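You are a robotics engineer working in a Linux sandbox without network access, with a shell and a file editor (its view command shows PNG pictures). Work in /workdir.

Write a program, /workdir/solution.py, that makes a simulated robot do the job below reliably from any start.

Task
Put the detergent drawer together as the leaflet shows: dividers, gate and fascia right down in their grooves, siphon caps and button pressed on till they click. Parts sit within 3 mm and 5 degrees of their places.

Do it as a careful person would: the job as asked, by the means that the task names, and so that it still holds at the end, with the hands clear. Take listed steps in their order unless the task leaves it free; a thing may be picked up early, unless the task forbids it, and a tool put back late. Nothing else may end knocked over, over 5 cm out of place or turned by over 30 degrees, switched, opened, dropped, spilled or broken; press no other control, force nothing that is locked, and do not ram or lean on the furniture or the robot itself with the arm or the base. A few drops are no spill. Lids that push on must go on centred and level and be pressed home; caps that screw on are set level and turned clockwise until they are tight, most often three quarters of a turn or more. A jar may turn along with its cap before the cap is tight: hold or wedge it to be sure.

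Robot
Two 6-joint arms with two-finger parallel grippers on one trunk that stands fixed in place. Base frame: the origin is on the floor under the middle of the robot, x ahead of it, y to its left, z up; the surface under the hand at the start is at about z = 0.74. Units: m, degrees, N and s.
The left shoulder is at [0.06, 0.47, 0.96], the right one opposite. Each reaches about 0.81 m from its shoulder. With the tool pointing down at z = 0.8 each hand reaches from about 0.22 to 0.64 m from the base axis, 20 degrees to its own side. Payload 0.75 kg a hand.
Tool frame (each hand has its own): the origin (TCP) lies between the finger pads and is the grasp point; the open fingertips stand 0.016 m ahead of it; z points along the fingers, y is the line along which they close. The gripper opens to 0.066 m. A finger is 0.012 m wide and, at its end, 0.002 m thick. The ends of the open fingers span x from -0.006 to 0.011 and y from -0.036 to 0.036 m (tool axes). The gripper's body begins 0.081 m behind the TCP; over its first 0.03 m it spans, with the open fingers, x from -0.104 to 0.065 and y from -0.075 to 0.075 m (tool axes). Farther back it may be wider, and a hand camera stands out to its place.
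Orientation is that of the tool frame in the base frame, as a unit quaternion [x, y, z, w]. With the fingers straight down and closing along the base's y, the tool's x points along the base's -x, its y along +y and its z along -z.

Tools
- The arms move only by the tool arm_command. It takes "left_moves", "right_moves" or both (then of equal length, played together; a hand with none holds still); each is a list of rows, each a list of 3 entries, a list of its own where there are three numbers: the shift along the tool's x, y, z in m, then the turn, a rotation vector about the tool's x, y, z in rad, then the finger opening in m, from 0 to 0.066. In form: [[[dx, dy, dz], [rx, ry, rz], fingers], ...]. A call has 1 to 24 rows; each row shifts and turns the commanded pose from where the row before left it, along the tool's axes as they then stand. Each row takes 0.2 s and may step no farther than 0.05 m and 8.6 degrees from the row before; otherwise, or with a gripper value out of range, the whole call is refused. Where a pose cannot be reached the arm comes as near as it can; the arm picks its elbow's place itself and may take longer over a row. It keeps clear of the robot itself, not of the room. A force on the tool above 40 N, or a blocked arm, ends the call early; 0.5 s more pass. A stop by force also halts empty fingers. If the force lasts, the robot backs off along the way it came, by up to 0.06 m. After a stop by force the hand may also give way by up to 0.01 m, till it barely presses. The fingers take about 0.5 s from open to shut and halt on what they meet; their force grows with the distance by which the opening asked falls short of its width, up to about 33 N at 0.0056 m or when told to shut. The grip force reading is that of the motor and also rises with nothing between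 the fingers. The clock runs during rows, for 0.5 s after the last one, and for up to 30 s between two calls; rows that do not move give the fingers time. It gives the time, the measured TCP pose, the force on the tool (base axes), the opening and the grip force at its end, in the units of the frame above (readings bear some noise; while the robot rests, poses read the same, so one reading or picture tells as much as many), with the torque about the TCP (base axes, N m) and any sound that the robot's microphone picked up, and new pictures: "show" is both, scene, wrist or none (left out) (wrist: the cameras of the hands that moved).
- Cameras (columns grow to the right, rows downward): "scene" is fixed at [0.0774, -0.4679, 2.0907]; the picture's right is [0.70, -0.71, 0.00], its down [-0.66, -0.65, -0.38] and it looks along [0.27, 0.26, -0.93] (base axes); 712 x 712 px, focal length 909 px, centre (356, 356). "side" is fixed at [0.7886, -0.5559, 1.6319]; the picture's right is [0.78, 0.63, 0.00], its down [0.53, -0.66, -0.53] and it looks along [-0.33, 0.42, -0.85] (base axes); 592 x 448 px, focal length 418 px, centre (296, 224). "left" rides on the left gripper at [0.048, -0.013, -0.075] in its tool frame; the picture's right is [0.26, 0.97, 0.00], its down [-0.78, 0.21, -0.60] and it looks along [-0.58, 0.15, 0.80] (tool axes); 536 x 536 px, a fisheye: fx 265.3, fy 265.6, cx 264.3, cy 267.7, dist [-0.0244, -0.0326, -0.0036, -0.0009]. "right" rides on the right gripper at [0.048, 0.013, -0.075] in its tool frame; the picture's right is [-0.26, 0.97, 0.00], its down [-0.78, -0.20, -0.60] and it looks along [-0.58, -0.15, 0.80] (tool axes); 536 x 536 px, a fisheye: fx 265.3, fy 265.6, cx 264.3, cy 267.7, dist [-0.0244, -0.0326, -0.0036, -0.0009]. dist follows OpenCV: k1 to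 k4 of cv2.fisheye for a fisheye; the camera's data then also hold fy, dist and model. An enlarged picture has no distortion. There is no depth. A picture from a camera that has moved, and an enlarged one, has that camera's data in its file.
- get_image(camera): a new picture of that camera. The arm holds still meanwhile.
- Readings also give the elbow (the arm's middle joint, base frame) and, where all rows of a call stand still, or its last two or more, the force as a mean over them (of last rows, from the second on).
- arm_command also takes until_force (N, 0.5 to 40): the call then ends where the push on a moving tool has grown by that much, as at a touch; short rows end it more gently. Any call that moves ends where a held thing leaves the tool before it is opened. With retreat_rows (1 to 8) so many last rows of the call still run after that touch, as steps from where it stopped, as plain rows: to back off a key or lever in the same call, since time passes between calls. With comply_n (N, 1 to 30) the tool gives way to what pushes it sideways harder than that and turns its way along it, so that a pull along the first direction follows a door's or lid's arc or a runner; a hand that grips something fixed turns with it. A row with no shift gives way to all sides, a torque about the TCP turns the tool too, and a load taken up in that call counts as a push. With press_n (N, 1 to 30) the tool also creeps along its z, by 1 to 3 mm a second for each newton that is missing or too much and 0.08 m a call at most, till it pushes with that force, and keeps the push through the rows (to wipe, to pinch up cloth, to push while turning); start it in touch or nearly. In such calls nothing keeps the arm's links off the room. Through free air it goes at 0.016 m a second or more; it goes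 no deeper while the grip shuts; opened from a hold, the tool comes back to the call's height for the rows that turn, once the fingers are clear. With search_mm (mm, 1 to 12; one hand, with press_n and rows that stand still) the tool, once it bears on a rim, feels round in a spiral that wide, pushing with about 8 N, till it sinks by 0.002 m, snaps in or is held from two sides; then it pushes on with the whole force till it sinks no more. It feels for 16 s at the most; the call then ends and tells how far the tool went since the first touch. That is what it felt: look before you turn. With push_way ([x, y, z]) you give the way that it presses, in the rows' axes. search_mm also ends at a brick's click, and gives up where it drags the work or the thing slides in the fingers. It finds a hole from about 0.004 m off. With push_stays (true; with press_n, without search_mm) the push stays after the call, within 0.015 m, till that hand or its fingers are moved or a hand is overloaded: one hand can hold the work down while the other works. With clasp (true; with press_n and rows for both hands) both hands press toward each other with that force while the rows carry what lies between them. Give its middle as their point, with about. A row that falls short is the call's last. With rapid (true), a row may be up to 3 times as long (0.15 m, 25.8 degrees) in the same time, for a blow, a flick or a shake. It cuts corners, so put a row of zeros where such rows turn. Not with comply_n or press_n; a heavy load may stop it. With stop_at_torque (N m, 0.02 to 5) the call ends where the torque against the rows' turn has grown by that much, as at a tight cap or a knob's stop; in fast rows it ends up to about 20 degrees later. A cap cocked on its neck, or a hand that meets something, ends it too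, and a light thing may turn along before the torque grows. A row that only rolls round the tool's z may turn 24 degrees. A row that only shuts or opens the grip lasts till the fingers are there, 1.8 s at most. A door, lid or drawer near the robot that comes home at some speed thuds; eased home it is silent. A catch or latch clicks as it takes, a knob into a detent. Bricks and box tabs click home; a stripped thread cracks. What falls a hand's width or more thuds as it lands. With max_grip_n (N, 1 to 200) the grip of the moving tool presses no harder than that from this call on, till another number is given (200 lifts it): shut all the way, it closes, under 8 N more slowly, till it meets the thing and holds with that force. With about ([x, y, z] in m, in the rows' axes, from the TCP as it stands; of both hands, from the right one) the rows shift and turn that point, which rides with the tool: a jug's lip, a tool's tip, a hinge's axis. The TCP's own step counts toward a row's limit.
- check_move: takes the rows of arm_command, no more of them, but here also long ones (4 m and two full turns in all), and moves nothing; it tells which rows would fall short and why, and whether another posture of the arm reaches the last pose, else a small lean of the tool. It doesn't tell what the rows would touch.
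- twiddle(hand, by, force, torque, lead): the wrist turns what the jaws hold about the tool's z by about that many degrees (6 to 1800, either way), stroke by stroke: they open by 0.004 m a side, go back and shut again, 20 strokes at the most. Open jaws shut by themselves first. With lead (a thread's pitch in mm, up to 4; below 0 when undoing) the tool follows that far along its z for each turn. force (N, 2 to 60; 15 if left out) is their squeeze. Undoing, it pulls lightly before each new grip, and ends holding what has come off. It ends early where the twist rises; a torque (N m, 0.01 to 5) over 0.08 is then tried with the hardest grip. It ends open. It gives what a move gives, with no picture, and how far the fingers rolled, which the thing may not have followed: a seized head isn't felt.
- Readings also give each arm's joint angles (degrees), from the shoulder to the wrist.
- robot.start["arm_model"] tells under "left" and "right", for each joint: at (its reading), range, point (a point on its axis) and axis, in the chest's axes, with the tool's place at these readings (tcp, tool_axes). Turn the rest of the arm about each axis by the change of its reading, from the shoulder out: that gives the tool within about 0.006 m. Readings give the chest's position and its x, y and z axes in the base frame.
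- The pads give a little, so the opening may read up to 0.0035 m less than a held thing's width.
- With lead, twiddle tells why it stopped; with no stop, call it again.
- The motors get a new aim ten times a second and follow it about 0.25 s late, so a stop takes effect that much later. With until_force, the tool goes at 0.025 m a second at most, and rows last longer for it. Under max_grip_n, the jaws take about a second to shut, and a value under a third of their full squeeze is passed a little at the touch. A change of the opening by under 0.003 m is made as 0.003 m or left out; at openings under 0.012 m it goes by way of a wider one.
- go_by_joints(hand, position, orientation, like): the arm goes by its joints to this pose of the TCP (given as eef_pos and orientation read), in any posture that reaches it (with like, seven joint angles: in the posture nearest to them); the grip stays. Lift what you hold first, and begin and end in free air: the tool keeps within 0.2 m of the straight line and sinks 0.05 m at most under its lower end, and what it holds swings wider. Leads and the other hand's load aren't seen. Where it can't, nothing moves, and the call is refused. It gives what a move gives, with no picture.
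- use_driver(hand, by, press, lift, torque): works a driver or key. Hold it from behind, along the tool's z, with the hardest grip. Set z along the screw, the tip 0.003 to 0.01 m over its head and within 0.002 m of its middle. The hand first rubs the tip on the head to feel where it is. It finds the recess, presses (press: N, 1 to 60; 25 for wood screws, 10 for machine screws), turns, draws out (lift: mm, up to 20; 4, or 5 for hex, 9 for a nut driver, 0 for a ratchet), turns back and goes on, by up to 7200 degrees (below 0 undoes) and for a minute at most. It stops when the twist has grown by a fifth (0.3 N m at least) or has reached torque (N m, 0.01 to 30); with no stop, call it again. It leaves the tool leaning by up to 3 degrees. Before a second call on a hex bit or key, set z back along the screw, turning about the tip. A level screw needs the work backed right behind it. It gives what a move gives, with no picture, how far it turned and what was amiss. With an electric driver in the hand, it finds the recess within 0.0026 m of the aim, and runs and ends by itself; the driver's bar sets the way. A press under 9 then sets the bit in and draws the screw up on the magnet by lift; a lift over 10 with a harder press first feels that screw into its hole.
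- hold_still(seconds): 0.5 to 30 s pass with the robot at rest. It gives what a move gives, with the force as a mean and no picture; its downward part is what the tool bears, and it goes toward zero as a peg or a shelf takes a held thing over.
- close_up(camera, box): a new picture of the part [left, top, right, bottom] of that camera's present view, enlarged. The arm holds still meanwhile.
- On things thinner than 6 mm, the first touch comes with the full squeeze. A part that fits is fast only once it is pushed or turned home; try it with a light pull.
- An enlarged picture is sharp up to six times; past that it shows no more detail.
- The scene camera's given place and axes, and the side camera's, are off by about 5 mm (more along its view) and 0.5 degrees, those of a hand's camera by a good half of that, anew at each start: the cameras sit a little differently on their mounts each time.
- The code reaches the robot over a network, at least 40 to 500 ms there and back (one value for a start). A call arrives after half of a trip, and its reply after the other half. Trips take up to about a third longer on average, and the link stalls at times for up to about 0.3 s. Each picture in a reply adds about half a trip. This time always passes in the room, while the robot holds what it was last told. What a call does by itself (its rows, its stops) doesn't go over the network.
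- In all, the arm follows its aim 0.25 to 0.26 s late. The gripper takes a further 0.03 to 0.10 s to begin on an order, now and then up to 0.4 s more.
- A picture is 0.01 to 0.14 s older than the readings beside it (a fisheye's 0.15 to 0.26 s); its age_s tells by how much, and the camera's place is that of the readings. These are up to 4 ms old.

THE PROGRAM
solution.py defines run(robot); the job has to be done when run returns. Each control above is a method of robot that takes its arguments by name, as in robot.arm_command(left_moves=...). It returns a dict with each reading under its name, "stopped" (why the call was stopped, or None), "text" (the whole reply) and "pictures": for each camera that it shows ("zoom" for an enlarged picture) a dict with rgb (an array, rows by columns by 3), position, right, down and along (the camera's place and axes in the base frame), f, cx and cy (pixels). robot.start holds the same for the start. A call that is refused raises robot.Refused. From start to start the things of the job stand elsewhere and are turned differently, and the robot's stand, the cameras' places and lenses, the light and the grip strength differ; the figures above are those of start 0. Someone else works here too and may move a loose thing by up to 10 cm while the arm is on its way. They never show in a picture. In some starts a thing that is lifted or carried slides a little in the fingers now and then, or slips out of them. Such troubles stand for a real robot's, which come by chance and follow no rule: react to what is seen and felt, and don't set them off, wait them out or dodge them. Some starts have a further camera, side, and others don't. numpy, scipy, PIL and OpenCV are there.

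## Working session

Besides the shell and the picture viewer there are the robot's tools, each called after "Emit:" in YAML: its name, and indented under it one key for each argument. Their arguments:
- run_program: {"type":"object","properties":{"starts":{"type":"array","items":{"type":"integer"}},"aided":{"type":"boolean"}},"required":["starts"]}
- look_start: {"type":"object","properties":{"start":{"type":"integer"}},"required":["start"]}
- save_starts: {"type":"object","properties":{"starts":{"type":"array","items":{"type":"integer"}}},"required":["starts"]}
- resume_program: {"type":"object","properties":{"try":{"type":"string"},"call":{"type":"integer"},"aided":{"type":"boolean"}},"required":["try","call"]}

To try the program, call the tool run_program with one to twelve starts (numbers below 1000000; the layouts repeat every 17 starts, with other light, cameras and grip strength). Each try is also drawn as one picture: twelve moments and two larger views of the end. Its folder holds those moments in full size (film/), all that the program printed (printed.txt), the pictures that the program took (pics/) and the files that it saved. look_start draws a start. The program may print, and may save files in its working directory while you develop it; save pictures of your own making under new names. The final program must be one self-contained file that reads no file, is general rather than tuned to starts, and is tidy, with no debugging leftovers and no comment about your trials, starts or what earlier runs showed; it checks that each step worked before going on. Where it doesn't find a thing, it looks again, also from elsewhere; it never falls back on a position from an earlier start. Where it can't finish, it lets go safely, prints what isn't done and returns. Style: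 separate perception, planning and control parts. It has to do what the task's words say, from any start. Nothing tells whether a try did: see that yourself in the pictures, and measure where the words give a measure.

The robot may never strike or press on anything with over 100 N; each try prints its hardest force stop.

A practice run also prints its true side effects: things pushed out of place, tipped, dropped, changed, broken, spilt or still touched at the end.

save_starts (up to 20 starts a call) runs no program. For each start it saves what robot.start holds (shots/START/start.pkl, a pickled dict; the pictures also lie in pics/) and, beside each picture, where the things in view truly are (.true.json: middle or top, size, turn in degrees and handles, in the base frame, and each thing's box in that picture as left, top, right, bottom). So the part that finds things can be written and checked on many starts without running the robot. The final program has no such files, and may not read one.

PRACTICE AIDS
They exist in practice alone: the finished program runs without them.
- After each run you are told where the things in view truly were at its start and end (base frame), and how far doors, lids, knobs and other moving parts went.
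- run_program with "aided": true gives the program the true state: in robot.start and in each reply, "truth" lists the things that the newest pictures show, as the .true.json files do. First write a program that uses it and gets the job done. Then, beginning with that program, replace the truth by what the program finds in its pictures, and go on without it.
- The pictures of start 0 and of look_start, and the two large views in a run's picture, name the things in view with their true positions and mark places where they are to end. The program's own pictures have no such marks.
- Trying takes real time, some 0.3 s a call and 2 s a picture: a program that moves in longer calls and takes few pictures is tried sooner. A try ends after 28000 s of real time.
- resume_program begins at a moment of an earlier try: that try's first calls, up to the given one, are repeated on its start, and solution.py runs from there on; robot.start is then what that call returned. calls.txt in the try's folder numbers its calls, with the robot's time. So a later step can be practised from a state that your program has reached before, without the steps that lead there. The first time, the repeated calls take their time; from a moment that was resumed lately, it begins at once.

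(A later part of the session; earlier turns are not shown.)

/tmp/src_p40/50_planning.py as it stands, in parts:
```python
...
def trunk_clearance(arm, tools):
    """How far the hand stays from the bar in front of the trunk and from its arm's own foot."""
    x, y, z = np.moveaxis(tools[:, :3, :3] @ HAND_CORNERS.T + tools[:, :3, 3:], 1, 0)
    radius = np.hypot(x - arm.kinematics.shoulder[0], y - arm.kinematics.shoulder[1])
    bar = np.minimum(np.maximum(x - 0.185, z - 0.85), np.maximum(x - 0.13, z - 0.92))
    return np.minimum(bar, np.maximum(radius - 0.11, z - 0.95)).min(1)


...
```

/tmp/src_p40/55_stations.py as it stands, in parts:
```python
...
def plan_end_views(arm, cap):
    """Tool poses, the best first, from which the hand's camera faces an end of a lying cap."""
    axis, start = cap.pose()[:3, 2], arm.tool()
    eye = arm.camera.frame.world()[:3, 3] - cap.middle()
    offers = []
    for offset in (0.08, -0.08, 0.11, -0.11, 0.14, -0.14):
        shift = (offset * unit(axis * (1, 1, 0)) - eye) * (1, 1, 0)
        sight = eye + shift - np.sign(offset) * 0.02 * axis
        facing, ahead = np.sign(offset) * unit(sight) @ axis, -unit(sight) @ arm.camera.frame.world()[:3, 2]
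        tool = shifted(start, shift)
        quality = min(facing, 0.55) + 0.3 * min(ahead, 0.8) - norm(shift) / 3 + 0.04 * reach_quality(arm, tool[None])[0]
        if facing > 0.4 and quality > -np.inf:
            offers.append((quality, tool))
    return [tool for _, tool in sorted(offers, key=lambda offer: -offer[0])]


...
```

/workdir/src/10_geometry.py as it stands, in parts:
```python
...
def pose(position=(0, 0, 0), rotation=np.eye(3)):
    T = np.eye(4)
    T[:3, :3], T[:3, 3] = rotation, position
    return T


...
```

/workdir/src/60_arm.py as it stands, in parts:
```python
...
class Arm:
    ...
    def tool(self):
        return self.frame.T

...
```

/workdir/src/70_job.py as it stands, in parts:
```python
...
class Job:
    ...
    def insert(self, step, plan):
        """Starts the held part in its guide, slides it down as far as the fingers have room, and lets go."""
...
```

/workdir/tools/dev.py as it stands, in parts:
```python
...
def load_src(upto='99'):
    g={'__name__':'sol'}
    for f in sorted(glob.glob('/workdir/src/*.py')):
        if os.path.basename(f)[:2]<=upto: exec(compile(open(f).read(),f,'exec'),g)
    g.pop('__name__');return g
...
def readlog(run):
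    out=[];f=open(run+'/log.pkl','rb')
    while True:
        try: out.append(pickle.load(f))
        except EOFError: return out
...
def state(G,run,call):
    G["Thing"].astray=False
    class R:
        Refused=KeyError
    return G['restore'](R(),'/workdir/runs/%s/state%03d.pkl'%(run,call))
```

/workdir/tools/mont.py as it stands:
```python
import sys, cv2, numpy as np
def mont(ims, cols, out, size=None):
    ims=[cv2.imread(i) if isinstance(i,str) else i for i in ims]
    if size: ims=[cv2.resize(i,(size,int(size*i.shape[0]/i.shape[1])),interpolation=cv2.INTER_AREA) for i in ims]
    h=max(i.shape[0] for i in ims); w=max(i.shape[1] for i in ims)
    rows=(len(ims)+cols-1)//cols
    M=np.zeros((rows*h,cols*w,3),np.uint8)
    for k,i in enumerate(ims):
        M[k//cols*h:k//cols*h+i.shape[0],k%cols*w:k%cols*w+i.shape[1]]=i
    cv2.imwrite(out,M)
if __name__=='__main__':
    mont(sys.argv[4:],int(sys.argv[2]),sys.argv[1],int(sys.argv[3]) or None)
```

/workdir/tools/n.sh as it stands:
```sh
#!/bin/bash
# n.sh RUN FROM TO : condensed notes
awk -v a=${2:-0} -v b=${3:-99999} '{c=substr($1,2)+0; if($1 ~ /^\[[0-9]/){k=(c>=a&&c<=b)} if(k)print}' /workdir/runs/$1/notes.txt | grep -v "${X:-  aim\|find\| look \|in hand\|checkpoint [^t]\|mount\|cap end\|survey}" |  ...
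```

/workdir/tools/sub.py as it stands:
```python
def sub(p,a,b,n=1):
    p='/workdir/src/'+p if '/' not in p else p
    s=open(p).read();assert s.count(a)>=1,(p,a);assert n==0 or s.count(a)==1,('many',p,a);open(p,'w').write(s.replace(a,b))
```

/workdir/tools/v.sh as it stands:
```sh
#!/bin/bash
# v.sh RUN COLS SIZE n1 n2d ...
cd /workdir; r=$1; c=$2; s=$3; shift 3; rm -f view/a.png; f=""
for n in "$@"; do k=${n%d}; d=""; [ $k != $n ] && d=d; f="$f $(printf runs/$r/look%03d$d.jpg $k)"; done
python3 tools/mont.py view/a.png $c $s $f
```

```bash
cd /workdir && grep -n "STOPPED" runs/0[45]*/notes.txt | cut -c1-330 | head -20; cat > exp/st1.py <<'E'
import sys; sys.path.insert(0,'/workdir/tools')
from dev import *
G=load_src(); globals().update(G)
L=readlog('/workdir/runs/053_start139')
J,_=state(G,'053_start139',236); arm=J.arms[1]
for c in (228,230,231,233,234,236,251,253,272,275,294,297):
    e=L[c]
    if e[0]!='arm_command': print(c,e[0]); continue
    r=e[2]; T=pose(r['right_eef_pos'],Rotation.from_quat(r['right_orientation']).as_matrix())
    print(c,len(e[1].get('right_moves',[])),T[:3,3],'z',T[:3,2],'x',T[:3,0],'clear %.3f'%trunk_clearance(arm,T[None])[0],r['right_joint angles'],r['right_elbow'])
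print(L[236][2]['text'][:900])
E
python3 exp/st1.py; grep -n "def plan_way" -A45 src/55_stations.py; grep -n "HAND_CORNERS\|HAND_POINTS" src/27_gripper.py; sed -n 1,45p src/27_gripper.py
```

```text
runs/045_start103/notes.txt:487:[490 1173s] STOPPED left stopped in row 10 (left hand): the held thing left the tool; the commanded pose is now the measured one [-5.2  2.2 -0.4] []
runs/045_start118/notes.txt:484:[500 1224s] STOPPED left stopped in row 20 (left hand): the held thing left the tool; the commanded pose is now the measured one [ 3.  -4.3  1.2] []
runs/046_start5/notes.txt:94:[106 258s] STOPPED right stopped in row 6 (right hand): the held thing left the tool; the commanded pose is now the measured one [5.4 0.1 1.6] []
runs/046_start5/notes.txt:448:[484 1177s] STOPPED left stopped in row 6 (left hand): the held thing left the tool; the commanded pose is now the measured one [-2.   0.4 -0.3] []
runs/047_start122/notes.txt:231:[222 484s] STOPPED right None [ 3. -1. -4.] ["right hand out of reach, approached as far as the arm can: row 5 (row 5: the arm would meet the robot's body; short by 0.012 m and 0.0 degrees)"]
runs/049_start129/notes.txt:47:[54 125s] STOPPED right stopped in row 17 (right hand): the held thing left the tool; the commanded pose is now the measured one [0.2 0.7 0.9] []
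runs/049_start135/notes.txt:416:[456 995s] STOPPED left stopped in row 6 (left hand): the held thing left the tool; the commanded pose is now the measured one [-3.9  5.9 -1.3] []
runs/053_start139/notes.txt:236:[236 593s] STOPPED right None [ 4.2 -1.5 -4.4] ["right hand out of reach, approached as far as the arm can: row 9 (row 9: the arm would meet the robot's body; short by 0.008 m and 0.0 degrees)"]
runs/053_start139/notes.txt:252:[253 648s] STOPPED right None [ 3.9 -2.1 -5.1] ["right hand out of reach, approached as far as the arm can: row 5 (row 5: the arm would meet the robot's body; short by 0.009 m and 0.0 degrees)"]
runs/053_start139/notes.txt:270:[275 712s] STOPPED right None [ 2.3 -1.2 -5.1] ["right hand out of reach, approached as far as the arm can: row 10 (row 10: the arm would meet the robot's body; short by 0.011 m and 1.0 degrees)"]
228 close_up
230 9 [ 0.44 -0.31  0.83] z [ 0.45  0.47 -0.76] x [0.44 0.62 0.65] clear 0.115 [12.2, 15.2, 0.0, 132.9, 99.4, 21.7, 46.6] [0.193, -0.441, 1.234]
231 close_up
233 6 [ 0.41 -0.34  0.83] z [ 0.46  0.47 -0.75] x [0.44 0.62 0.65] clear 0.086 [8.5, 12.4, 0.0, 139.3, 105.3, 24.2, 36.8] [0.1809, -0.4519, 1.24]
234 close_up
236 12 [ 0.29 -0.47  0.82] z [ 0.44  0.48 -0.76] x [0.45 0.62 0.64] clear -0.000 [-34.0, 1.9, 0.0, 158.6, 75.5, 41.4, 25.2] [0.1171, -0.509, 1.2579]
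251 close_up
253 8 [ 0.29 -0.46  0.82] z [ 0.45  0.51 -0.73] x [0.43 0.59 0.68] clear 0.001 [-34.0, 3.6, 0.0, 158.2, 78.2, 43.6, 22.3] [0.125, -0.5141, 1.256]
272 9 [ 0.44 -0.31  0.82] z [ 0.47  0.5  -0.73] x [0.42 0.6  0.68] clear 0.113 [11.5, 16.8, 0.0, 133.5, 107.4, 24.7, 37.8] [0.201, -0.4412, 1.2299]
275 13 [ 0.29 -0.47  0.82] z [ 0.45  0.51 -0.73] x [0.43 0.6  0.68] clear -0.001 [-35.0, 4.7, 0.0, 157.4, 77.4, 43.8, 21.6] [0.129, -0.518, 1.2539]
294 9 [ 0.44 -0.31  0.83] z [ 0.47  0.5  -0.73] x [0.42 0.6  0.68] clear 0.112 [11.6, 16.5, 0.0, 133.8, 108.2, 24.7, 37.1] [0.1989, -0.4411, 1.2309]
297 5 [ 0.46 -0.29  0.83] z [ 0.48  0.5  -0.72] x [0.41 0.6  0.69] clear 0.118 [15.4, 18.9, 0.0, 129.0, 108.9, 21.8, 39.3] [0.2079, -0.4289, 1.224]
time: 593.9
left_eef_pos: [0.0546, 0.2219, 1.0693]
left_orientation: [0.701, 0.713, -0.01, -0.016]
left_wrist_force: [-0.3, -0.9, 0.7]
left_wrist_torque: [0.01, 0.02, -0.02]
left_width: 0.013
left_grip_force: 0.0
left_joint angles: [89.6, -20.6, 0.0, 109.3, 2.1, 91.9, 0.7]
left_elbow: [0.0599, 0.52, 1.262]
right_eef_pos: [0.2878, -0.4694, 0.8229]
right_orientation: [0.842, 0.414, 0.321, -0.125]
right_wrist_force: [4.2, -1.5, -4.4]
right_wrist_torque: [-0.09, 0.01, -0.08]
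right_width: 0.066
right_grip_force: 0.1
right_joint angles: [-34.0, 1.9, 0.0, 158.6, 75.5, 41.4, 25.2]
right_elbow: [0.1171, -0.509, 1.2579]
right hand out of reach, approached as far as the arm can: row 9 (row 9: the arm would meet the robot's body; short by 0.008 m and 0.0 degrees)
right joints allow a turn about the tool's z of: [0.0, -200.0]
chest position: [0.0002, 0.0001, 0.9601]
chest axes: [[1.0, 0.0, 0.0], [0.0
45:HAND_POINTS = np.vstack([lattice(corners, counts) for corners, counts in HAND_BOXES])
46:HAND_CORNERS = np.array(box((-30, 30), (-62, 0, 62), (-44,)) + box((-35, 45), (-75, 75), (-70,))
# ======================================================================================
# The gripper, and the ways it can hold things (millimetres)
# ======================================================================================

WIDEST = 0.066
FINGERTIP = np.array([2.8, 0, 16]) * MM
PADS = np.array([2.8, 0, 9]) * MM
DOWN = np.diag([-1.0, 1.0, -1.0])


def finger_corners(side, half_gap, grown=0.0):
    tip = box((-2.2 - grown, 7.9 + grown), (-grown, 1.65 + grown), (16 + grown,))
    root = box((-22.9 - grown, 20.2 + grown), (5.7 - grown, 27.5 + grown), (-44,))
    return [(x, side * (half_gap + y), z) for x, y, z in tip + root]


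def finger_shapes(width):
    """What the fingers hide from the hand's camera."""
    half_gap = max(width / 2 / MM, 0.5) - 0.5
    roots = [box((-25, 25), (side * (half_gap + 5.5), side * (half_gap + 45)), (-65, -42)) for side in (-1, 1)]
    return solids("robot", *(finger_corners(side, half_gap, 0.7) for side in (-1, 1)), *roots)


def hand_shapes(width):
    """What a hand hides from the other one's camera."""
    fingers = [finger_corners(side, width / 2 / MM, 1.0) for side in (-1, 1)]
    return solids("robot", *fingers, *(corners for corners, _ in HAND_BOXES))


def lattice(corners, counts):
    """Points on the skin of a warped box, whose corners come in the order that box() gives."""
    shares = np.stack(np.meshgrid(*(np.linspace(0, 1, n) for n in counts), indexing="ij"), -1).reshape(-1, 3)
    shares = shares[((shares == 0) | (shares == 1)).any(1)]
    weights = [np.where(corner, shares, 1 - shares).prod(1) for corner in itertools.product((0, 1), repeat=3)]
    return np.transpose(weights) @ np.array(corners) * MM


FINGER_POINTS = np.vstack([lattice(finger_corners(side, 0), (19, 5, 2)) for side in (-1, 1)])
FINGER_SIDES = np.repeat([-1.0, 1.0], len(FINGER_POINTS) // 2)
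HAND_BOXES = [(box((-30, 30), (-62, 62), (-70, -44)), (6, 11, 2)),
              (box((-35, 45), (-75, 75), (-95, -70)), (7, 13, 2)),
              (box((45, 66), (-28, 28), (-90, -62)), (3, 6, 3)),
              (box((-104, -35), (-24, 24), (-135, -88)), (7, 5, 4)),
              (box((-40, 40), (-40, 40), (-240, -95)), (4, 4, 7))]
HAND_POINTS = np.vstack([lattice(corners, counts) for corners, counts in HAND_BOXES])
```

```bash
cd /workdir && cat > /tmp/p44.py <<'E'
import sys; sys.path.insert(0,'/workdir/tools')
from sub import sub
sub('55_stations.py',"if facing > 0.4 and quality > -np.inf:","if facing > 0.4 and quality > -np.inf and trunk_clearance(arm, tool[None])[0] > 0.025:")
E
python3 /tmp/p44.py; X='aim|in hand|find ' W=150 tools/n.sh 053_start139 340 385 | cut -c1-150 | head -40;  X='aim|in hand|find |look ' W=150 tools/n.sh 053_start137 400 640 | cut -c1-150 | head -100
```

```text
[343 870s] look 89 [-0.05 -0.26 -0.23 -0.06 -0.09 -0.03] drawe:0.84 long :0.56 short:0.50 short:0.47 divid:0.67 cap:0.35
[343 870s] off seat cap 0.35 [ 0.02 -0.02 -0.08] -0.064
[343 870s] checkpoint done cap
[343 870s] next cap -4.4 -7.0 best -3.3
[343 870s] station [ 0.45 -0.13] -52 -4.0 -3.9
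[346 884s] look 90 [-0.05 0.09 -0.04 0.06 0.15 0.1 ] drawe:0.78 gate:0.69 long :0.56 sipho:0.69 cover:0.29 cap:0.69
[346 884s] slide to [ 0.45 -0.13] -51.714 7
[346 884s] take drawer right -6.71 lean 0.0 [-72.2 -56.5 46. ] 0.003 0.013
[349 890s] look 91 [ 0.16 -0.7 0.56 -0.57 -0.69 0.02] drawe:0.75 long :0.55 sipho:0.77
[350 894s] aim [ 0.42 -0.39 -1.5 -0.1 -0.04 -0.13] [0.3 1.9 1.7]
[351 894s] look 92 [ 0.28 -0.5 -0.39 0.12 0.29 -0.1 ] drawe:0.76 long :0.58 sipho:0.80
[352 897s] aim [-0.7 -0.15 0.02 0.05 0.02 0.28] [0.7 1.4 3.1]
[353 899s] gripped [ 0.93 -0.11 -0.52] 0.002
[358 910s] look 93 [ 0.65 0.51 -0.23 -0.05 -0.12 0.02] drawe:0.82 gate:0.73 long :0.59 sipho:0.79 cover:0.55
[358 910s] slid to [ 0.45 -0.13] -51.291
[358 910s] next cap -4.0 -4.0 best -3.3
[361 921s] look 94 [ 0.89 0.13 -1. 0.4 -0.35 -0.06] drawe:0.62 sipho:0.85 cover:0.86 cap:0.01
[362 921s] look 95 [ 0.13 0.25 -0.05 -0.04 -0. -0.01] drawe:0.66 sipho:0.88 cap:0.03
[362 921s] TROUBLE the cap is not where it was
[362 921s] checkpoint trouble
[372 936s] find siphon board 0.75 [ 0.47 -0.43 0.75] [0. 0. 1.]
[372 936s] find divider board 0.79 [0.48 0.12 0.75] [-0. -0. 1.]
[372 936s] find leaflet 0.44 [ 0.72 -0.19 0.87] [0. 0. 1.]
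[372 936s] find cover 0.73 [ 0.48 -0.43 0.76] [-0. 0. 1.]
[372 936s] find cap 0.8 [ 0.38 -0.36 0.76] [-1. -0. -0.01]
[372 936s] find button 0.66 [ 0.45 -0.55 0.76] [-1. 0.01 -0. ]
[372 936s] find fascia 0.78 [0.55 0.28 0.78] [-0. -0. 1.]
[372 936s] survey [('drawer', (0.77)), ('gate', 0.0), ('long divider', 0.0), ('short divider', 0.0), ('short divider', 0.0), ('cap', 0.0), ('divider b
[372 936s] next cap -4.4 -4.5 best -3.8
[376 968s] look 96 [-1.3 -0.84 -0.52 -0.16 0.37 -0.18] drawe:0.66 sipho:0.73 cover:0.77 cap:0.76 butto:0.58
[377 968s] look 97 [-0.09 0.1 -0.14 0.05 -0.02 -0.01] sipho:0.84 cover:0.45 cap:0.82
[380 972s] look 98 [ 0.93 1.42 -2.43 0.31 -0.43 0.14] drawe:0.63 sipho:0.82 cover:0.70 cap:0.79
[380 972s] cap end 40 0.92 0.6 0.49 0.92 0.92
[380 972s] take cap right -4.43 lean 37.0 [ 7.02 -0. 37.92] 0.016 0.013
[384 981s] look 99 [-0.42 0.1 1.46 0.44 0.16 0.1 ] sipho:0.88 cap:0.80
[385 985s] aim [-1.75 0.54 -0.39 0.17 0.54 0. ] [-2.9 0.2 2.8]
[400 828s] look 120 [-0.08 -0.5 -0.76 0.12 0.07 0. ] drawe:0.55 cover:0.64 gate:0.42 butto:0.40 long :0.00
[400 828s] watched [ 0.08 0.03 -0.21 -0.03 -0.06 0.02] [ 17. 11. 2. -1. -5. -6. -7. -10. -13. -15. -16. -21.]
[400 828s] rel [ 1.21 -0.38 8.88 1.21 -0.38 8.88] 1.7
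[401 833s] aim [ 1.26 1.03 1.13 0.14 -0.16 0.12] [-4.1 -3.9 3. ]
[402 835s] aim [-0.2 -0.27 0.71 -0.02 -0.04 0.31] [-4.9 -3.9 1.7]
[404 835s] look 121 [ 0.28 0.06 0.36 0.12 0.28 -0.2 ] drawe:0.47 cover:0.43 gate:0.44 butto:0.37
[405 835s] look 122 [ 0.14 -0.86 -0.38 -0.1 0.09 0.07] drawe:0.47 cover:0.43 gate:0.44 butto:0.37 long :0.00
[405 835s] watched [ 0.13 0.08 -0.32 0.02 -0.34 -0.22] [ 11. 7. 1. -1. -2. -5. -7. -9. -13. -16. -16. -19.]
[405 835s] rel [-0.23 0.54 1.8 -0.23 0.54 1.8 ] 0.8
[408 839s] in hand [0. 0. 0. 0. 0. 0.]
[408 839s] look 123 [-0.24 -0.01 -0.24 -0.18 -0.42 0.18] drawe:0.47 cover:0.53 gate:0.38 butto:0.38
[409 839s] look 124 [ 0.5 -0.12 0.3 0.11 -0.03 0. ] drawe:0.47 cover:0.53 gate:0.38 butto:0.38 long :0.00
[409 839s] watched [ 0.09 0.04 -0.19 -0.03 -0.28 -0.14] [ 12. 8. 5. 3. 1. -5. -7. -8. -11. -15. -18. -21.]
[409 839s] rel [-1.88 1.86 0.17 -1.88 1.86 0.17] 2.7
[412 843s] look 125 [-0.02 0.04 0.06 -0.07 -0.02 0.04] drawe:0.49 cover:0.52 gate:0.45 butto:0.37
[413 843s] look 126 [ 0.11 -0.37 -0.08 -0. 0.01 -0.01] drawe:0.49 cover:0.52 gate:0.45 butto:0.37 long :0.00
[413 843s] watched [ 0.09 0.03 -0.26 -0.16 0.14 -0.11] [ 12. 7. 4. 2. -2. -4. -6. -7. -11. -17. -19. -22.]
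[413 843s] rel [-1.93 1.92 0.17 -1.93 1.92 0.17] 2.8
[417 850s] in hand [0. 0. 0. 0. 0. 0.]
[417 850s] look 127 [-0.17 -0. -0.15 0.01 0.33 -0.01] drawe:0.60 cover:0.62 gate:0.59 butto:0.51
[418 850s] look 128 [ 0.07 0.03 -0.03 0.02 -0.02 0.13] drawe:0.60 cover:0.62 butto:0.51 long :0.00
[418 850s] watched [ 0.03 0.38 0.01 -3.17 0.09 -2.64] [ 20. 4. -1. -2. -4. -4. -7. -9. -10. -11. -13. -14.]
[418 850s] rel [ 0.14 -1.63 32.15 0.14 -1.63 32.15] 0.5
[418 850s] try 3 [0. 0. 0.] True
[419 856s] aim [-0.51 -1.61 -0.36 -0.29 0.21 -0.46] [2. 0.8 3. ]
[421 856s] look 129 [ 0.07 -0.13 -0.06 0.02 -0.29 0.01] drawe:0.55 cover:0.66 gate:0.46 butto:0.49
[422 856s] look 130 [ 0.08 -0.02 -0.26 0.02 0.06 -0.01] drawe:0.55 cover:0.66 gate:0.46 butto:0.49 long :0.00
[422 856s] watched [-0.02 -0.05 0.07 -0.06 0.02 0.15] [ 19. 10. 2. -3. -5. -6. -8. -8. -10. -12. -13. -18.]
[422 856s] rel [-2.87 -1.99 9.28 -2.87 -1.99 9.28] 3.8
[423 860s] aim [ 0.71 1.67 -0.65 0.39 -0.46 0.43] [-5.2 -4.3 1.3]
[424 863s] aim [-0.33 0.45 0.07 0.15 -0.19 0.41] [-3. -1.9 1.3]
[426 863s] look 131 [ 0.05 -0.02 0.06 -0.08 -0.1 0.08] drawe:0.52 cover:0.61 gate:0.39 butto:0.39
[427 863s] look 132 [ 0.09 -0.2 -0.02 0.01 0.01 0. ] drawe:0.52 cover:0.61 gate:0.39 butto:0.39 long :0.00
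[427 863s] watched [ 0.14 0.09 -0.33 0.01 -0.25 -0.25] [ 12. 8. 2. 0. -2. -6. -9. -11. -13. -15. -17. -18.]
[427 863s] rel [ 0.15 -0.87 2.99 0.15 -0.87 2.99] 1.2
[428 867s] aim [-0.29 -0.09 -0.11 0.01 0.41 0.24] [-2.6 -3.7 2.1]
[430 867s] look 133 [ 0.3 0.03 0.37 0.06 0.04 -0.1 ] drawe:0.52 cover:0.58 gate:0.45 butto:0.37
[431 867s] look 134 [-0.02 -0.49 -0.28 -0.07 0.04 -0.02] drawe:0.52 cover:0.58 gate:0.45 butto:0.37 long :0.00
[431 867s] watched [ 0.1 0.08 -0.21 -0.05 -0.31 -0.27] [ 10. 4. 1. -1. -2. -7. -8. -10. -12. -15. -17. -18.]
[431 867s] rel [-0.25 -1.3 2.66 -0.25 -1.3 2.66] 0.6
[434 872s] in hand [-0.26 0.02 0.09 0.37 -3.55 -0.53]
[434 872s] look 135 [-0.45 -0.01 -0.48 -0.24 -0.27 0.26] drawe:0.54 cover:0.34 gate:0.37 butto:0.30
[435 872s] look 136 [-0.59 -1. 0.61 -0.21 0.19 0.12] drawe:0.54 cover:0.34 gate:0.37 butto:0.30 long :0.00
[435 872s] watched [ 0.29 0.12 -0.68 0.07 0.26 0.02] [ 10. 5. 4. 1. -1. -4. -7. -9. -13. -16. -19. -20.]
[435 872s] rel [-0.33 -1.69 0.21 -0.33 -1.69 0.21] 0.2
[438 876s] look 137 [ 0.19 0.2 0.12 0.13 0.03 -0.04] drawe:0.50 cover:0.41 gate:0.48 butto:0.34
[439 876s] look 138 [ 0.4 0.57 -0.08 0.15 -0.06 -0.02] drawe:0.50 cover:0.41 gate:0.48 butto:0.34 long :0.00
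[439 876s] watched [ 0.15 0.09 -0.3 0.03 -0.12 -0.23] [ 10. 7. 4. 3. -2. -4. -6. -11. -12. -14. -17. -19.]
[439 876s] rel [-1.22 -1.48 0.18 -1.22 -1.48 0.18] 1.4
[443 883s] in hand [0. 0. 0. 0. 0. 0.]
[443 883s] look 139 [-0.21 0. -0.2 0.03 0.4 -0.03] drawe:0.60 cover:0.61 gate:0.53 butto:0.52
[444 883s] look 140 [ 0.54 0.64 -0.28 0.2 -0.16 0. ] drawe:0.60 cover:0.61 gate:0.53 butto:0.52 long :0.00
[444 883s] watched [ 0.05 0.08 -0.06 -0.35 -0.29 -0.58] [ 18. 12. 1. -0. -3. -4. -6. -8. -10. -11. -13. -14.]
[444 883s] rel [ 1.52 1.13 29.54 1.52 1.13 29.54] 1.9
[444 883s] try 4 [0. 0. 0.] True
[445 888s] aim [-1.73 -1.82 -0.68 -0.49 0.29 -0.19] [0.4 1.1 1.9]
[447 888s] look 141 [-0.23 -0.11 -0.24 -0.03 -0.05 0.02] drawe:0.56 cover:0.63 gate:0.48 butto:0.35
[448 888s] look 142 [-0.18 -0.16 -0.17 -0.02 0.09 -0.02] drawe:0.56 cover:0.63 gate:0.48 butto:0.35 long :0.00
[448 888s] watched [ 0. -0.03 -0.02 -0.07 0.25 0.15] [ 11. 1. -1. -2. -5. -7. -9. -10. -13. -15. -16. -20.]
[448 888s] rel [-2.19 2.62 10.01 -2.19 2.62 10.01] 3.4
[449 892s] aim [ 1.7 0.74 0.04 0.51 -0.37 0.13] [-2.8 -3.1 1. ]
[450 894s] aim [ 1.65 1.34 1.16 0.26 -0.47 -0.15] [-3.6 -3. 3. ]
[451 896s] aim [-0.65 -0.29 -0.22 -0.18 -0.08 -0.08] [-2. -1.8 2.3]
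[453 896s] look 143 [ 0.09 0.02 0.1 -0.13 -0.11 0.1 ] drawe:0.51 cover:0.57 gate:0.43 butto:0.38
[454 896s] look 144 [ 0.08 -0.21 -0.2 -0.03 0.02 -0.01] drawe:0.51 cover:0.57 gate:0.43 butto:0.38 long :0.00
[454 896s] watched [ 0.05 0.05 -0.11 -0.1 -0.14 -0.24] [ 12. 8. 4. 2. -1. -6. -8. -10. -14. -16. -17. -18.]
[454 896s] rel [-0.07 2.92 3.05 -0.07 2.92 3.05] 1.7
[455 901s] aim [ 0.02 0.54 -1.1 -0.05 0.27 -0.13] [ 0.9 -0.3 0.2]
[457 901s] look 145 [ 0.28 -0.09 0.34 -0. -0.04 -0.03] drawe:0.58 cover:0.37 gate:0.38 butto:0.41 long :0.58
[458 901s] look 146 [-0.05 -0.29 0.26 -0.04 0.01 -0.01] drawe:0.58 cover:0.37 gate:0.38 butto:0.41 long :0.58
[458 901s] watched [ 0.2 0.12 -0.51 0.1 -0.4 -0.23] [ 15. 11. 5. 2. -2. -6. -9. -9. -11. -15. -18. -19.]
[458 901s] rel [0.43 2.06 3.87 0.43 2.06 3.87] 0.5
[461 905s] in hand [0. 0. 0. 0. 0. 0.]
[461 905s] look 147 [-0.17 -0.01 -0.17 -0. -0.07 0.01] drawe:0.48 cover:0.52 gate:0.53 butto:0.35
[462 905s] look 148 [-0.03 0.39 0.07 0.06 -0.04 0.05] drawe:0.48 cover:0.52 gate:0.53 butto:0.35 long :0.00
[462 905s] watched [-0.05 -0.11 0.1 -0.37 0.11 0.2 ] [ 11. 7. 3. -0. -2. -5. -7. -10. -11. -15. -17. -20.]
[462 905s] rel [-0.6 2.22 0.16 -0.6 2.22 0.16] 1.2
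[465 910s] look 149 [-0.06 0.1 -0.02 -0.05 0.01 0.06] drawe:0.49 cover:0.50 gate:0.51 butto:0.36
[466 910s] look 150 [ 0.17 0.07 -0.01 0.02 -0.02 -0.03] drawe:0.49 cover:0.50 gate:0.51 butto:0.36 long :0.00
[466 910s] watched [ 0.11 0.06 -0.23 -0.01 -0.17 -0.19] [ 10. 6. 4. 1. -2. -5. -6. -9. -12. -16. -18. -20.]
[466 910s] rel [-0.81 2.25 0.18 -0.81 2.25 0.18] 1.5
[470 916s] in hand [0. 0. 0. 0. 0. 0.]
[470 916s] look 151 [-0.15 0. -0.14 0.06 0.35 -0.06] drawe:0.61 cover:0.62 gate:0.54 butto:0.52
[471 916s] look 152 [-0.28 -0.44 -0.16 -0.1 0.07 0.04] drawe:0.61 cover:0.62 gate:0.54 butto:0.52 long :0.00
[471 916s] watched [ 0.02 0.04 -0.02 -0.35 -0.32 -0.44] [ 19. 14. -0. -2. -3. -5. -7. -9. -10. -12. -13. -14.]
[471 916s] rel [-0.85 1.09 30.5 -0.85 1.09 30.5 ] 1.3
[471 916s] try 5 [0. 0. 0.] True
[472 921s] aim [-1.28 0.15 0.56 -0.19 0.63 -0. ] [1.1 0.3 1.5]
[474 921s] look 153 [ 0.12 -0.16 -0.12 0.05 -0.2 0.06] drawe:0.52 cover:0.63 gate:0.44 butto:0.43
[475 921s] look 154 [ 0.14 0.44 0.06 0.12 -0. -0.05] drawe:0.52 cover:0.63 gate:0.44 butto:0.43 long :0.00
[475 921s] watched [ 0.02 -0.02 -0.05 -0.13 -0.15 0. ] [ 15. 10. 5. 1. -3. -5. -8. -9. -12. -15. -17. -18.]
[475 921s] rel [-2.03 1.51 8.43 -2.03 1.51 8.43] 1.9
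[476 926s] aim [ 0.99 0.68 1. 0.38 -0.78 0.13] [-3.7 -3.4 2.1]
[477 928s] aim [-0.93 -0.59 1.34 0.06 -0.13 0.15] [-0.2 -1.5 1.5]
[478 930s] aim [ 1.78 0.37 0.54 0.12 -0.14 -0. ] [-5. -4.4 1.9]
[479 932s] aim [-0. -0.78 -1.55 -0.17 0.03 -0.14] [-2.8 -1.2 1.9]
[481 932s] look 155 [ 0.12 0.04 0.32 -0. -0.15 -0.03] drawe:0.51 cover:0.58 gate:0.46 butto:0.37
[482 932s] look 156 [-0.06 -0.26 -0.15 0.04 -0.02 -0.03] drawe:0.51 cover:0.58 gate:0.46 butto:0.37 long :0.00
[482 932s] watched [ 0.22 0.11 -0.46 0.22 -0.27 -0.11] [ 12. 8. 2. 1. -2. -7. -9. -11. -12. -15. -16. -17.]
[482 932s] rel [-1.84 0.03 4.41 -1.84 0.03 4.41] 0.8
```

```bash
cd /workdir && X='aim|in hand|find |look |watched|rel ' W=150 tools/n.sh 053_start137 355 680 | cut -c1-150 | head -60; tools/v.sh 053_start137 3 640 123 123d 124 147d 148 150
```

```text
[357 749s] look 106 [-0.61 -0.41 -0.4 -0.4 0.22 -0.21] drawe:0.55 sipho:0.78 cover:0.84 butto:0.38
[358 749s] look 107 [-0.15 0.6 0.99 0.11 0.08 0.09] sipho:0.81 butto:0.50
[358 749s] take button right -3.99 lean 45.0 [ 0. 6.15 30.11] 0.016 0.013
[362 761s] look 108 [-0.56 -0.31 0.32 -0.26 0.33 -0.03] sipho:0.83 butto:0.48
[363 766s] aim [-1.61 0.08 0.73 0.21 0.14 -0.35] [-3.5 0.3 2.8]
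[364 766s] look 109 [ 0.49 0.03 -0.28 0.13 -0.22 -0.04] drawe:0.25 sipho:0.85 butto:0.36
[365 769s] aim [ 0.07 -0.84 -0.66 0.04 0.22 -0.12] [-4. 0.3 2.6]
[366 770s] gripped [-1.19 -0.6 0.12] 0.014
[369 772s] in hand [0. 0. 0. 0. 0. 0.]
[369 772s] slid in hand [ 1.04 -0.03 -2.01]
[369 772s] look 110 [ 0.34 -1.02 -0.84 -0.32 -0.12 -0.16] drawe:0.36 sipho:0.79 cover:0.81 butto:0.43
[372 790s] checkpoint hover
[374 790s] in hand [0. 0. 0. 0. 0. 0.]
[374 790s] look 111 [-0.11 0.08 0.09 0.28 0.08 -0.24] drawe:0.64 cover:0.54 gate:0.45 butto:0.64
[374 790s] rel [ 1.58 0.53 32.51 1.58 0.53 32.51] 2.3
[374 790s] try 1 [0. 0. 0.] False
[375 794s] aim [-1.48 0.76 1.13 -0.05 0.16 -0.02] [-0.6 -0.1 1.8]
[377 794s] look 112 [-0.05 -0.22 -0.13 0.11 -0.24 0. ] drawe:0.52 cover:0.63 gate:0.44 butto:0.48
[377 794s] rel [-0.07 0.98 7.94 -0.07 0.98 7.94] 1.4
[378 797s] aim [ 1.39 0.62 0.07 0.35 -0.12 -0.15] [-2.5 -2.3 2. ]
[379 799s] aim [ 1.61 -0.63 0.66 0.08 -0.18 0.08] [-4.4 -3.3 2.7]
[380 802s] aim [ 0.12 -0.2 -0.13 0.34 -0.19 0.09] [-3.7 -2.6 1.5]
[382 802s] look 113 [-0.07 0.03 -0.08 -0.01 -0.15 -0.05] drawe:0.51 cover:0.61 gate:0.41 butto:0.46
[382 802s] rel [-0.12 -0.12 3.2 -0.12 -0.12 3.2 ] 0.2
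[385 804s] in hand [0. 0. 0. 0. 0. 0.]
[385 804s] look 114 [-0.16 -0. -0.16 -0.05 -0.13 0.05] drawe:0.45 cover:0.56 gate:0.38 butto:0.42
[385 804s] rel [-2.23 -0.55 -0.3 -2.23 -0.55 -0.3 ] 3.2
[388 807s] look 115 [-0.09 0.07 -0.09 0.01 0.04 0.01] drawe:0.45 cover:0.55 gate:0.41 butto:0.42
[388 807s] rel [-2.39 -0.69 -0.29 -2.39 -0.69 -0.29] 3.4
[393 822s] look 116 [1.98 2.64 1.26 0.19 0.2 0.12] drawe:0.72 sipho:0.65 cover:0.64 gate:0.66 butto:0.07 long :0.45 short:0.24
[395 822s] in hand [0. 0. 0. 0. 0. 0.]
[395 822s] look 117 [-0.43 0.02 -0.45 0.13 0.5 -0.12] drawe:0.61 cover:0.61 gate:0.46 butto:0.50
[396 822s] look 118 [-1.29 0.67 0.67 0.13 0.08 0.2 ] drawe:0.61 cover:0.61 gate:0.46 butto:0.50 long :0.00
[396 822s] watched [ 0.18 0.1 -0.43 -0.22 -0.3 -0.33] [ 19. 13. -1. -1. -2. -4. -8. -9. -10. -11. -13. -15.]
[396 822s] rel [ 0.47 3.63 32.1 0.47 3.63 32.1 ] 5.2
[396 822s] try 2 [0. 0. 0.] True
[397 828s] aim [-0.12 0.55 -1.03 -0.05 0.23 -0.06] [ 0.3 -0.1 1.8]
[399 828s] look 119 [ 0.68 0.25 0.88 0. -0.13 0.04] drawe:0.55 cover:0.64 gate:0.42 butto:0.40
[400 828s] look 120 [-0.08 -0.5 -0.76 0.12 0.07 0. ] drawe:0.55 cover:0.64 gate:0.42 butto:0.40 long :0.00
[400 828s] watched [ 0.08 0.03 -0.21 -0.03 -0.06 0.02] [ 17. 11. 2. -1. -5. -6. -7. -10. -13. -15. -16. -21.]
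[400 828s] rel [ 1.21 -0.38 8.88 1.21 -0.38 8.88] 1.7
[401 833s] aim [ 1.26 1.03 1.13 0.14 -0.16 0.12] [-4.1 -3.9 3. ]
[402 835s] aim [-0.2 -0.27 0.71 -0.02 -0.04 0.31] [-4.9 -3.9 1.7]
[404 835s] look 121 [ 0.28 0.06 0.36 0.12 0.28 -0.2 ] drawe:0.47 cover:0.43 gate:0.44 butto:0.37
[405 835s] look 122 [ 0.14 -0.86 -0.38 -0.1 0.09 0.07] drawe:0.47 cover:0.43 gate:0.44 butto:0.37 long :0.00
[405 835s] watched [ 0.13 0.08 -0.32 0.02 -0.34 -0.22] [ 11. 7. 1. -1. -2. -5. -7. -9. -13. -16. -16. -19.]
[405 835s] rel [-0.23 0.54 1.8 -0.23 0.54 1.8 ] 0.8
[408 839s] in hand [0. 0. 0. 0. 0. 0.]
[408 839s] look 123 [-0.24 -0.01 -0.24 -0.18 -0.42 0.18] drawe:0.47 cover:0.53 gate:0.38 butto:0.38
[409 839s] look 124 [ 0.5 -0.12 0.3 0.11 -0.03 0. ] drawe:0.47 cover:0.53 gate:0.38 butto:0.38 long :0.00
[409 839s] watched [ 0.09 0.04 -0.19 -0.03 -0.28 -0.14] [ 12. 8. 5. 3. 1. -5. -7. -8. -11. -15. -18. -21.]
[409 839s] rel [-1.88 1.86 0.17 -1.88 1.86 0.17] 2.7
[412 843s] look 125 [-0.02 0.04 0.06 -0.07 -0.02 0.04] drawe:0.49 cover:0.52 gate:0.45 butto:0.37
[413 843s] look 126 [ 0.11 -0.37 -0.08 -0. 0.01 -0.01] drawe:0.49 cover:0.52 gate:0.45 butto:0.37 long :0.00
[413 843s] watched [ 0.09 0.03 -0.26 -0.16 0.14 -0.11] [ 12. 7. 4. 2. -2. -4. -6. -7. -11. -17. -19. -22.]
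[413 843s] rel [-1.93 1.92 0.17 -1.93 1.92 0.17] 2.8
[417 850s] in hand [0. 0. 0. 0. 0. 0.]
[417 850s] look 127 [-0.17 -0. -0.15 0.01 0.33 -0.01] drawe:0.60 cover:0.62 gate:0.59 butto:0.51
[418 850s] look 128 [ 0.07 0.03 -0.03 0.02 -0.02 0.13] drawe:0.60 cover:0.62 butto:0.51 long :0.00
[418 850s] watched [ 0.03 0.38 0.01 -3.17 0.09 -2.64] [ 20. 4. -1. -2. -4. -4. -7. -9. -10. -11. -13. -14.]
```

View /workdir/view/a.png

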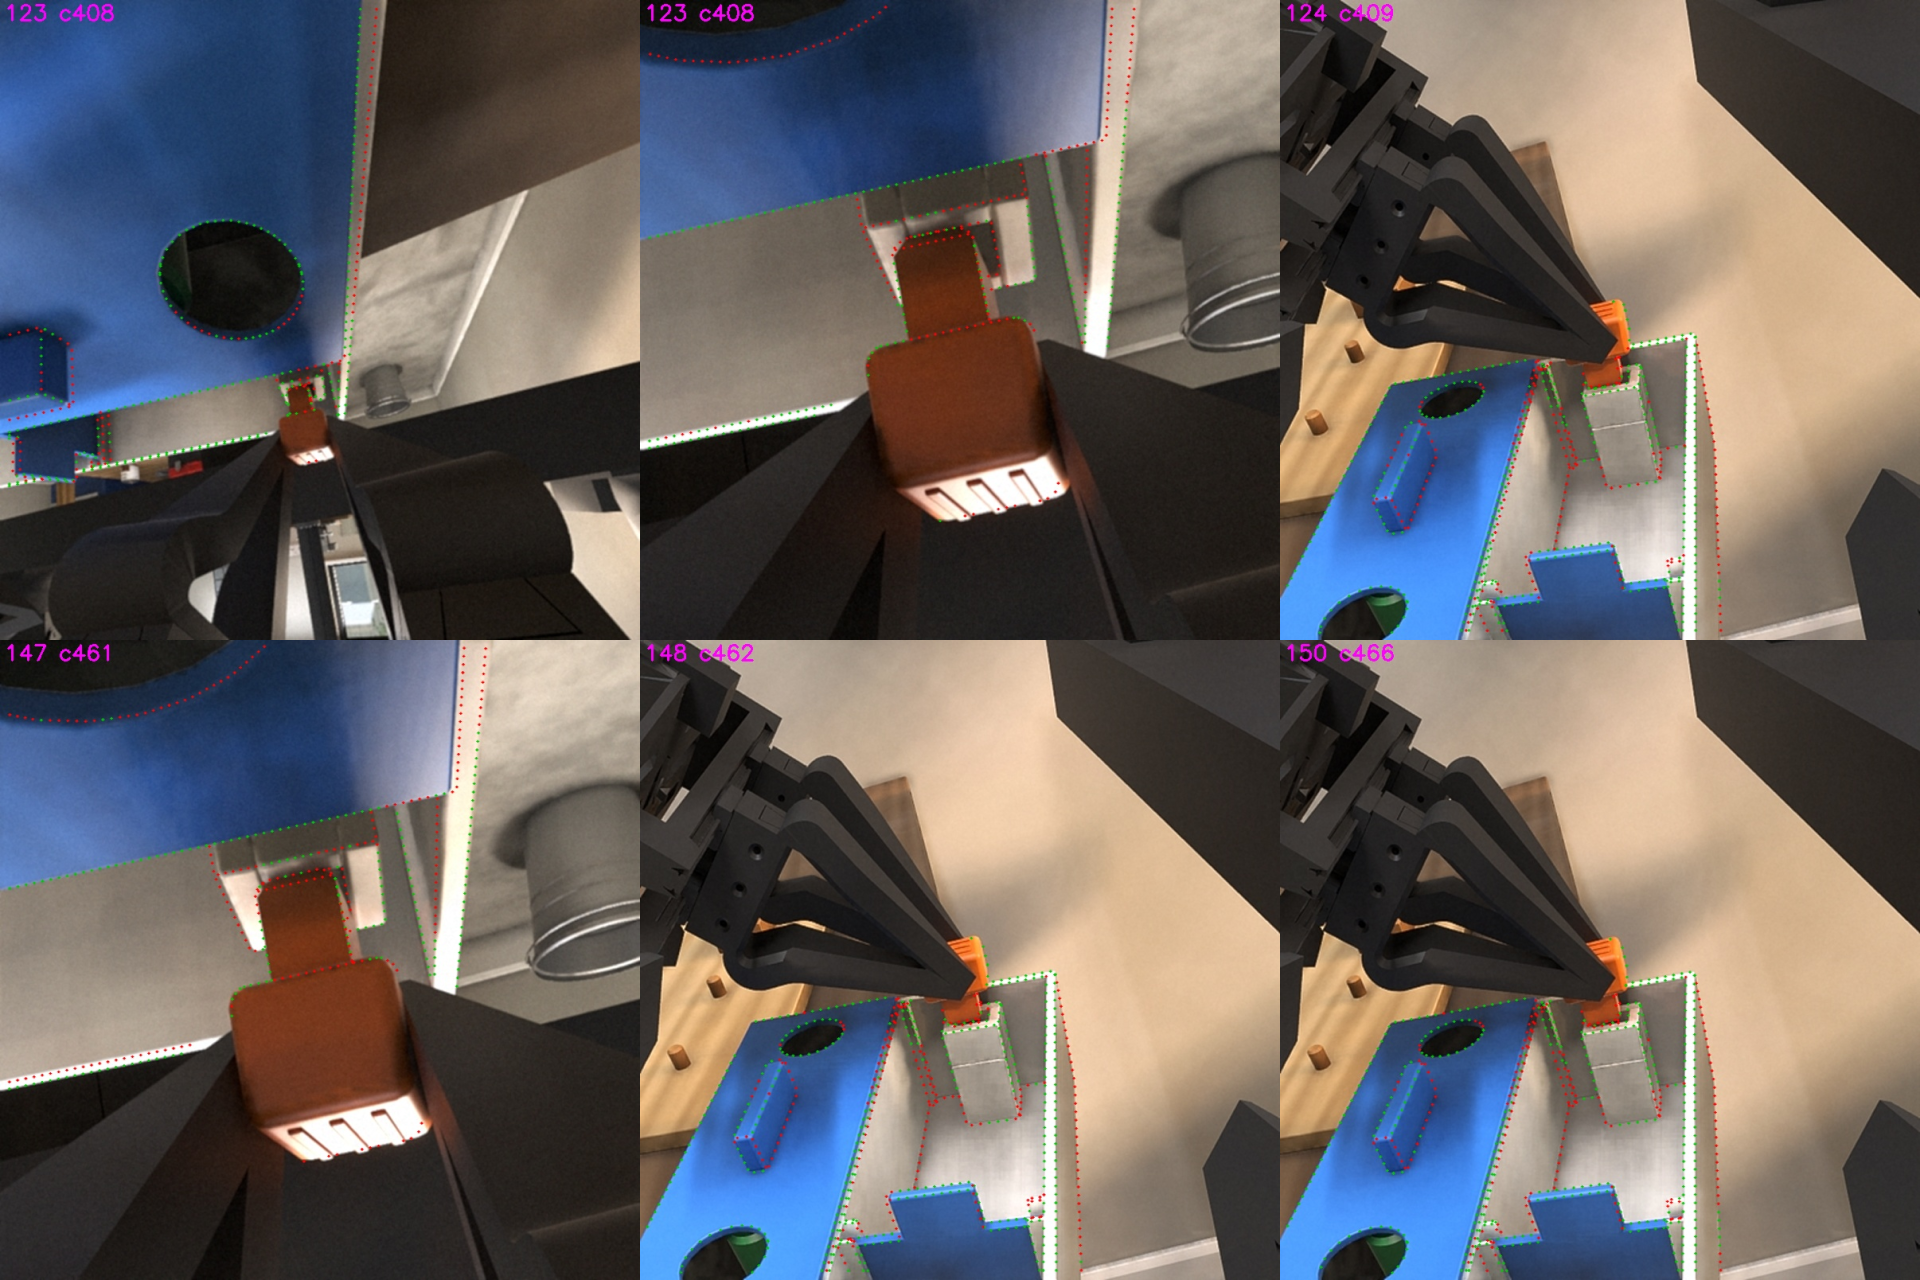

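```bash
cd /workdir && sed -n '/^class Entry/,$p' src/55_stations.py; grep -n "HEDGES" src/*.py; grep -E "try |rel |TROUBLE|set down|take " runs/053_start137/notes.txt | sed -n '/take button/,$p' | cut -c1-90 | awk '/try /{printf "\n%s ",$0;next} /rel /{sub(/.*rel /,"");printf "%s | ",substr($0,1,20);next} {printf "\n%s",$0}' | cut -c1-260
```

```text
class Entry:
    """A held part's way into its guide; poses and shifts of the part are in the drawer's frame."""

    HEDGES = ((0, 0), (0, 0), (-2.5, 0), (2.5, 0), (0, 1.8), (0, -1.8), (-4.5, 0), (4.5, 0))

    def __init__(self, step, plan, drawer):
        self.step, self.arm, self.thing, self.drawer = step, plan.arm, plan.thing, drawer
        self.goal = inverse(drawer.pose()) @ plan.goal
        self.sight = (self.goal @ inverse(self.thing.frame.T) @ self.arm.camera.frame.T)[:3, 3] - self.goal[:3, 3]
        self.vary()

    def vary(self):
        """Chooses the step's next try: each approach in turn, with the aim moved along or across the line of sight."""
        approaches = sorted(self.step.approaches, key=lambda approach: -approach.low @ self.sight)
        tries = list(itertools.product(self.HEDGES, approaches))
        (along, across), self.approach = tries[self.step.tries % len(tries)]
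        self.feet = np.array([self.approach.low, -self.approach.low]) @ self.goal[:3, :3]
        x, y = unit(self.sight[:2])
        shift = self.approach.play * (along * x - across * y, along * y + across * x)
        self.mouth = self.approach.start(shifted(self.goal, np.r_[shift, self.step.entry]))

    def way(self):
        return self.drawer.pose()[:3, :3] @ self.approach.way

    def tool_for(self, T):
        return self.drawer.pose() @ T @ inverse(self.thing.frame.T)

    def tool_before(self, distance):
        return self.tool_for(shifted(self.mouth, -distance * self.approach.way))

    def tool_aloft(self):
        return shifted(self.tool_before(0.009), 0.024 * Z)

    def feet_from(self, T):
        return apply(inverse(self.drawer.pose()) @ self.thing.pose(), self.feet) - apply(T, self.feet)

    def off_line(self):
        """How far the feet, going on as they are, would miss their marks, in shares of the play."""
        misses, way = self.feet_from(self.mouth), self.approach.way
        return np.abs((misses - misses[:, 2:] / way[2] * way)[:, :2] / self.approach.play).max()

    def depths(self):
        return self.step.entry - self.feet_from(self.goal)[:, 2]

    def depth(self):
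        return self.depths().min()

    def tips_over(self):
        """Whether the high corner hangs while the low one goes on, so that the part turns between the pads."""
        leeway = 0.0012 + np.radians(0.8) * 2 * norm(self.approach.low)
        return np.subtract(*self.depths()) > np.ptp(apply(self.mouth, self.feet)[:, 2]) + leeway

    def hangs(self):
        """Whether a tilted part's low corner has stayed on top of its guide."""
        return bool(self.approach.tilt) and self.depths()[0] < 0.66 * self.approach.depth

    def in_guide(self):
        return np.abs(self.feet_from(self.goal)[:, :2]).max() < (0.007 if self.step.clicks else 0.0035)

    def region(self):
        guide = apply(self.drawer.pose() @ self.goal, self.thing.kind.corners)
        return np.vstack([self.thing.corners(), guide, cube(guide.mean(0), 0.04)])

    def detail(self):
        """What to enlarge besides: a small part, or the end of the fascia that enters first."""
        foot = apply(self.drawer.pose() @ self.mouth, self.feet[0])
        if self.step.clicks:
            return np.vstack([self.thing.corners(), cube(foot, 0.006)])
        if self.step.name == "fascia":
            return cube(foot + 0.02 * Z, 0.025)
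src/55_stations.py:403:    HEDGES = ((0, 0), (0, 0), (-2.5, 0), (2.5, 0), (0, 1.8), (0, -1.8), (-4.5, 0), (4.5, 0))
src/55_stations.py:414:        tries = list(itertools.product(self.HEDGES, approaches))

[334 689s] take button right -4.01 lean 18.0 [ 0.   16.96 12.91] 0.016 0.008
[344 715s] set down at [ 0.5  -0.29  0.76] [0. 1. 0.]
[358 749s] take button right -3.99 lean 45.0 [ 0.    6.15 30.11] 0.016 0.01300000000000000[ 1.58  0.53 32.51   | 
[374 790s] try 1 [0. 0. 0.] False [-0.07  0.98  7.94 - | [-0.12 -0.12  3.2  - | [-2.23 -0.55 -0.3  - | [-2.39 -0.69 -0.29 - | [ 0.47  3.63 32.1    | 
[396 822s] try 2 [0. 0. 0.] True [ 1.21 -0.38  8.88   | [-0.23  0.54  1.8  - | [-1.88  1.86  0.17 - | [-1.93  1.92  0.17 - | [ 0.14 -1.63 32.15   | 
[418 850s] try 3 [0. 0. 0.] True [-2.87 -1.99  9.28 - | [ 0.15 -0.87  2.99   | [-0.25 -1.3   2.66 - | [-0.33 -1.69  0.21 - | [-1.22 -1.48  0.18 - | [ 1.52  1.13 29.54   | 
[444 883s] try 4 [0. 0. 0.] True [-2.19  2.62 10.01 - | [-0.07  2.92  3.05 - | [0.43 2.06 3.87 0.43 | [-0.6   2.22  0.16 - | [-0.81  2.25  0.18 - | [-0.85  1.09 30.5  - | 
[471 916s] try 5 [0. 0. 0.] True [-2.03  1.51  8.43 - | [-1.84  0.03  4.41 - | [-2.2   0.3   0.32 - | [-2.32  0.08  0.32 - | [ 1.84  0.11 31.17   | 
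[495 948s] try 6 [0. 0. 0.] True [ 1.87 -0.83  8.7    | [1.01 0.78 3.41 1.01 | [ 1.   -0.33  3.57   | [-0.33 -0.02 -1.24 - | [-0.3  -0.71 -0.78 - | [ 0.45 -1.65 30.66   | 
[523 984s] try 7 [0. 0. 0.] True [-1.18 -3.38  7.89 - | [-1.11 -2.51  3.03 - | [-1.25 -2.74  0.29 - | [-1.39 -2.61  0.29 - | [ 0.03  5.26 32.45   | 
[547 1014s] try 8 [0. 0. 0.] True [-0.6   4.8   7.61 - | [-0.38  3.84  5.33 - | [-0.58  3.76  0.27 - | [-0.78  3.7   0.22 - | 
[566 1041s] TROUBLE the button does not enter its guide
[577 1059s] set down at [ 0.5  -0.29  0.76] [0. 1. 0.]
[592 1114s] take drawer left -2.45 lean 0.0 [-113.5  -30.8   46. ] 0.003 0.013000000000000
[612 1158s] take button right -4.91 lean 38.0 [ 0.    7.42 29.22] 0.016 0.0130000000000000[-0.21  0.09 29.57 - | 
[631 1196s] try 9 [0. 0. 0.] True [-1.36  0.42  8.03 - | [0.58 0.26 3.02 0.58 | [-0.12  0.05 -4.79 - | [ 0.16  0.04 -9.14   | 
[669 1274s] take fascia left -2.2 lean 8.0 [-6.    3.95 70.56] 0.012 0.013000000000000001[-2.74 -8.18 26.59 - | 
[684 1298s] try 1 [  0. -63.   0.] False [-6.51 -6.64  5.58 - | [-2.98 -4.35  2.72 - | [  0.73   0.49 -13.7 | [  0.03  -0.02 -46.6 | 
```

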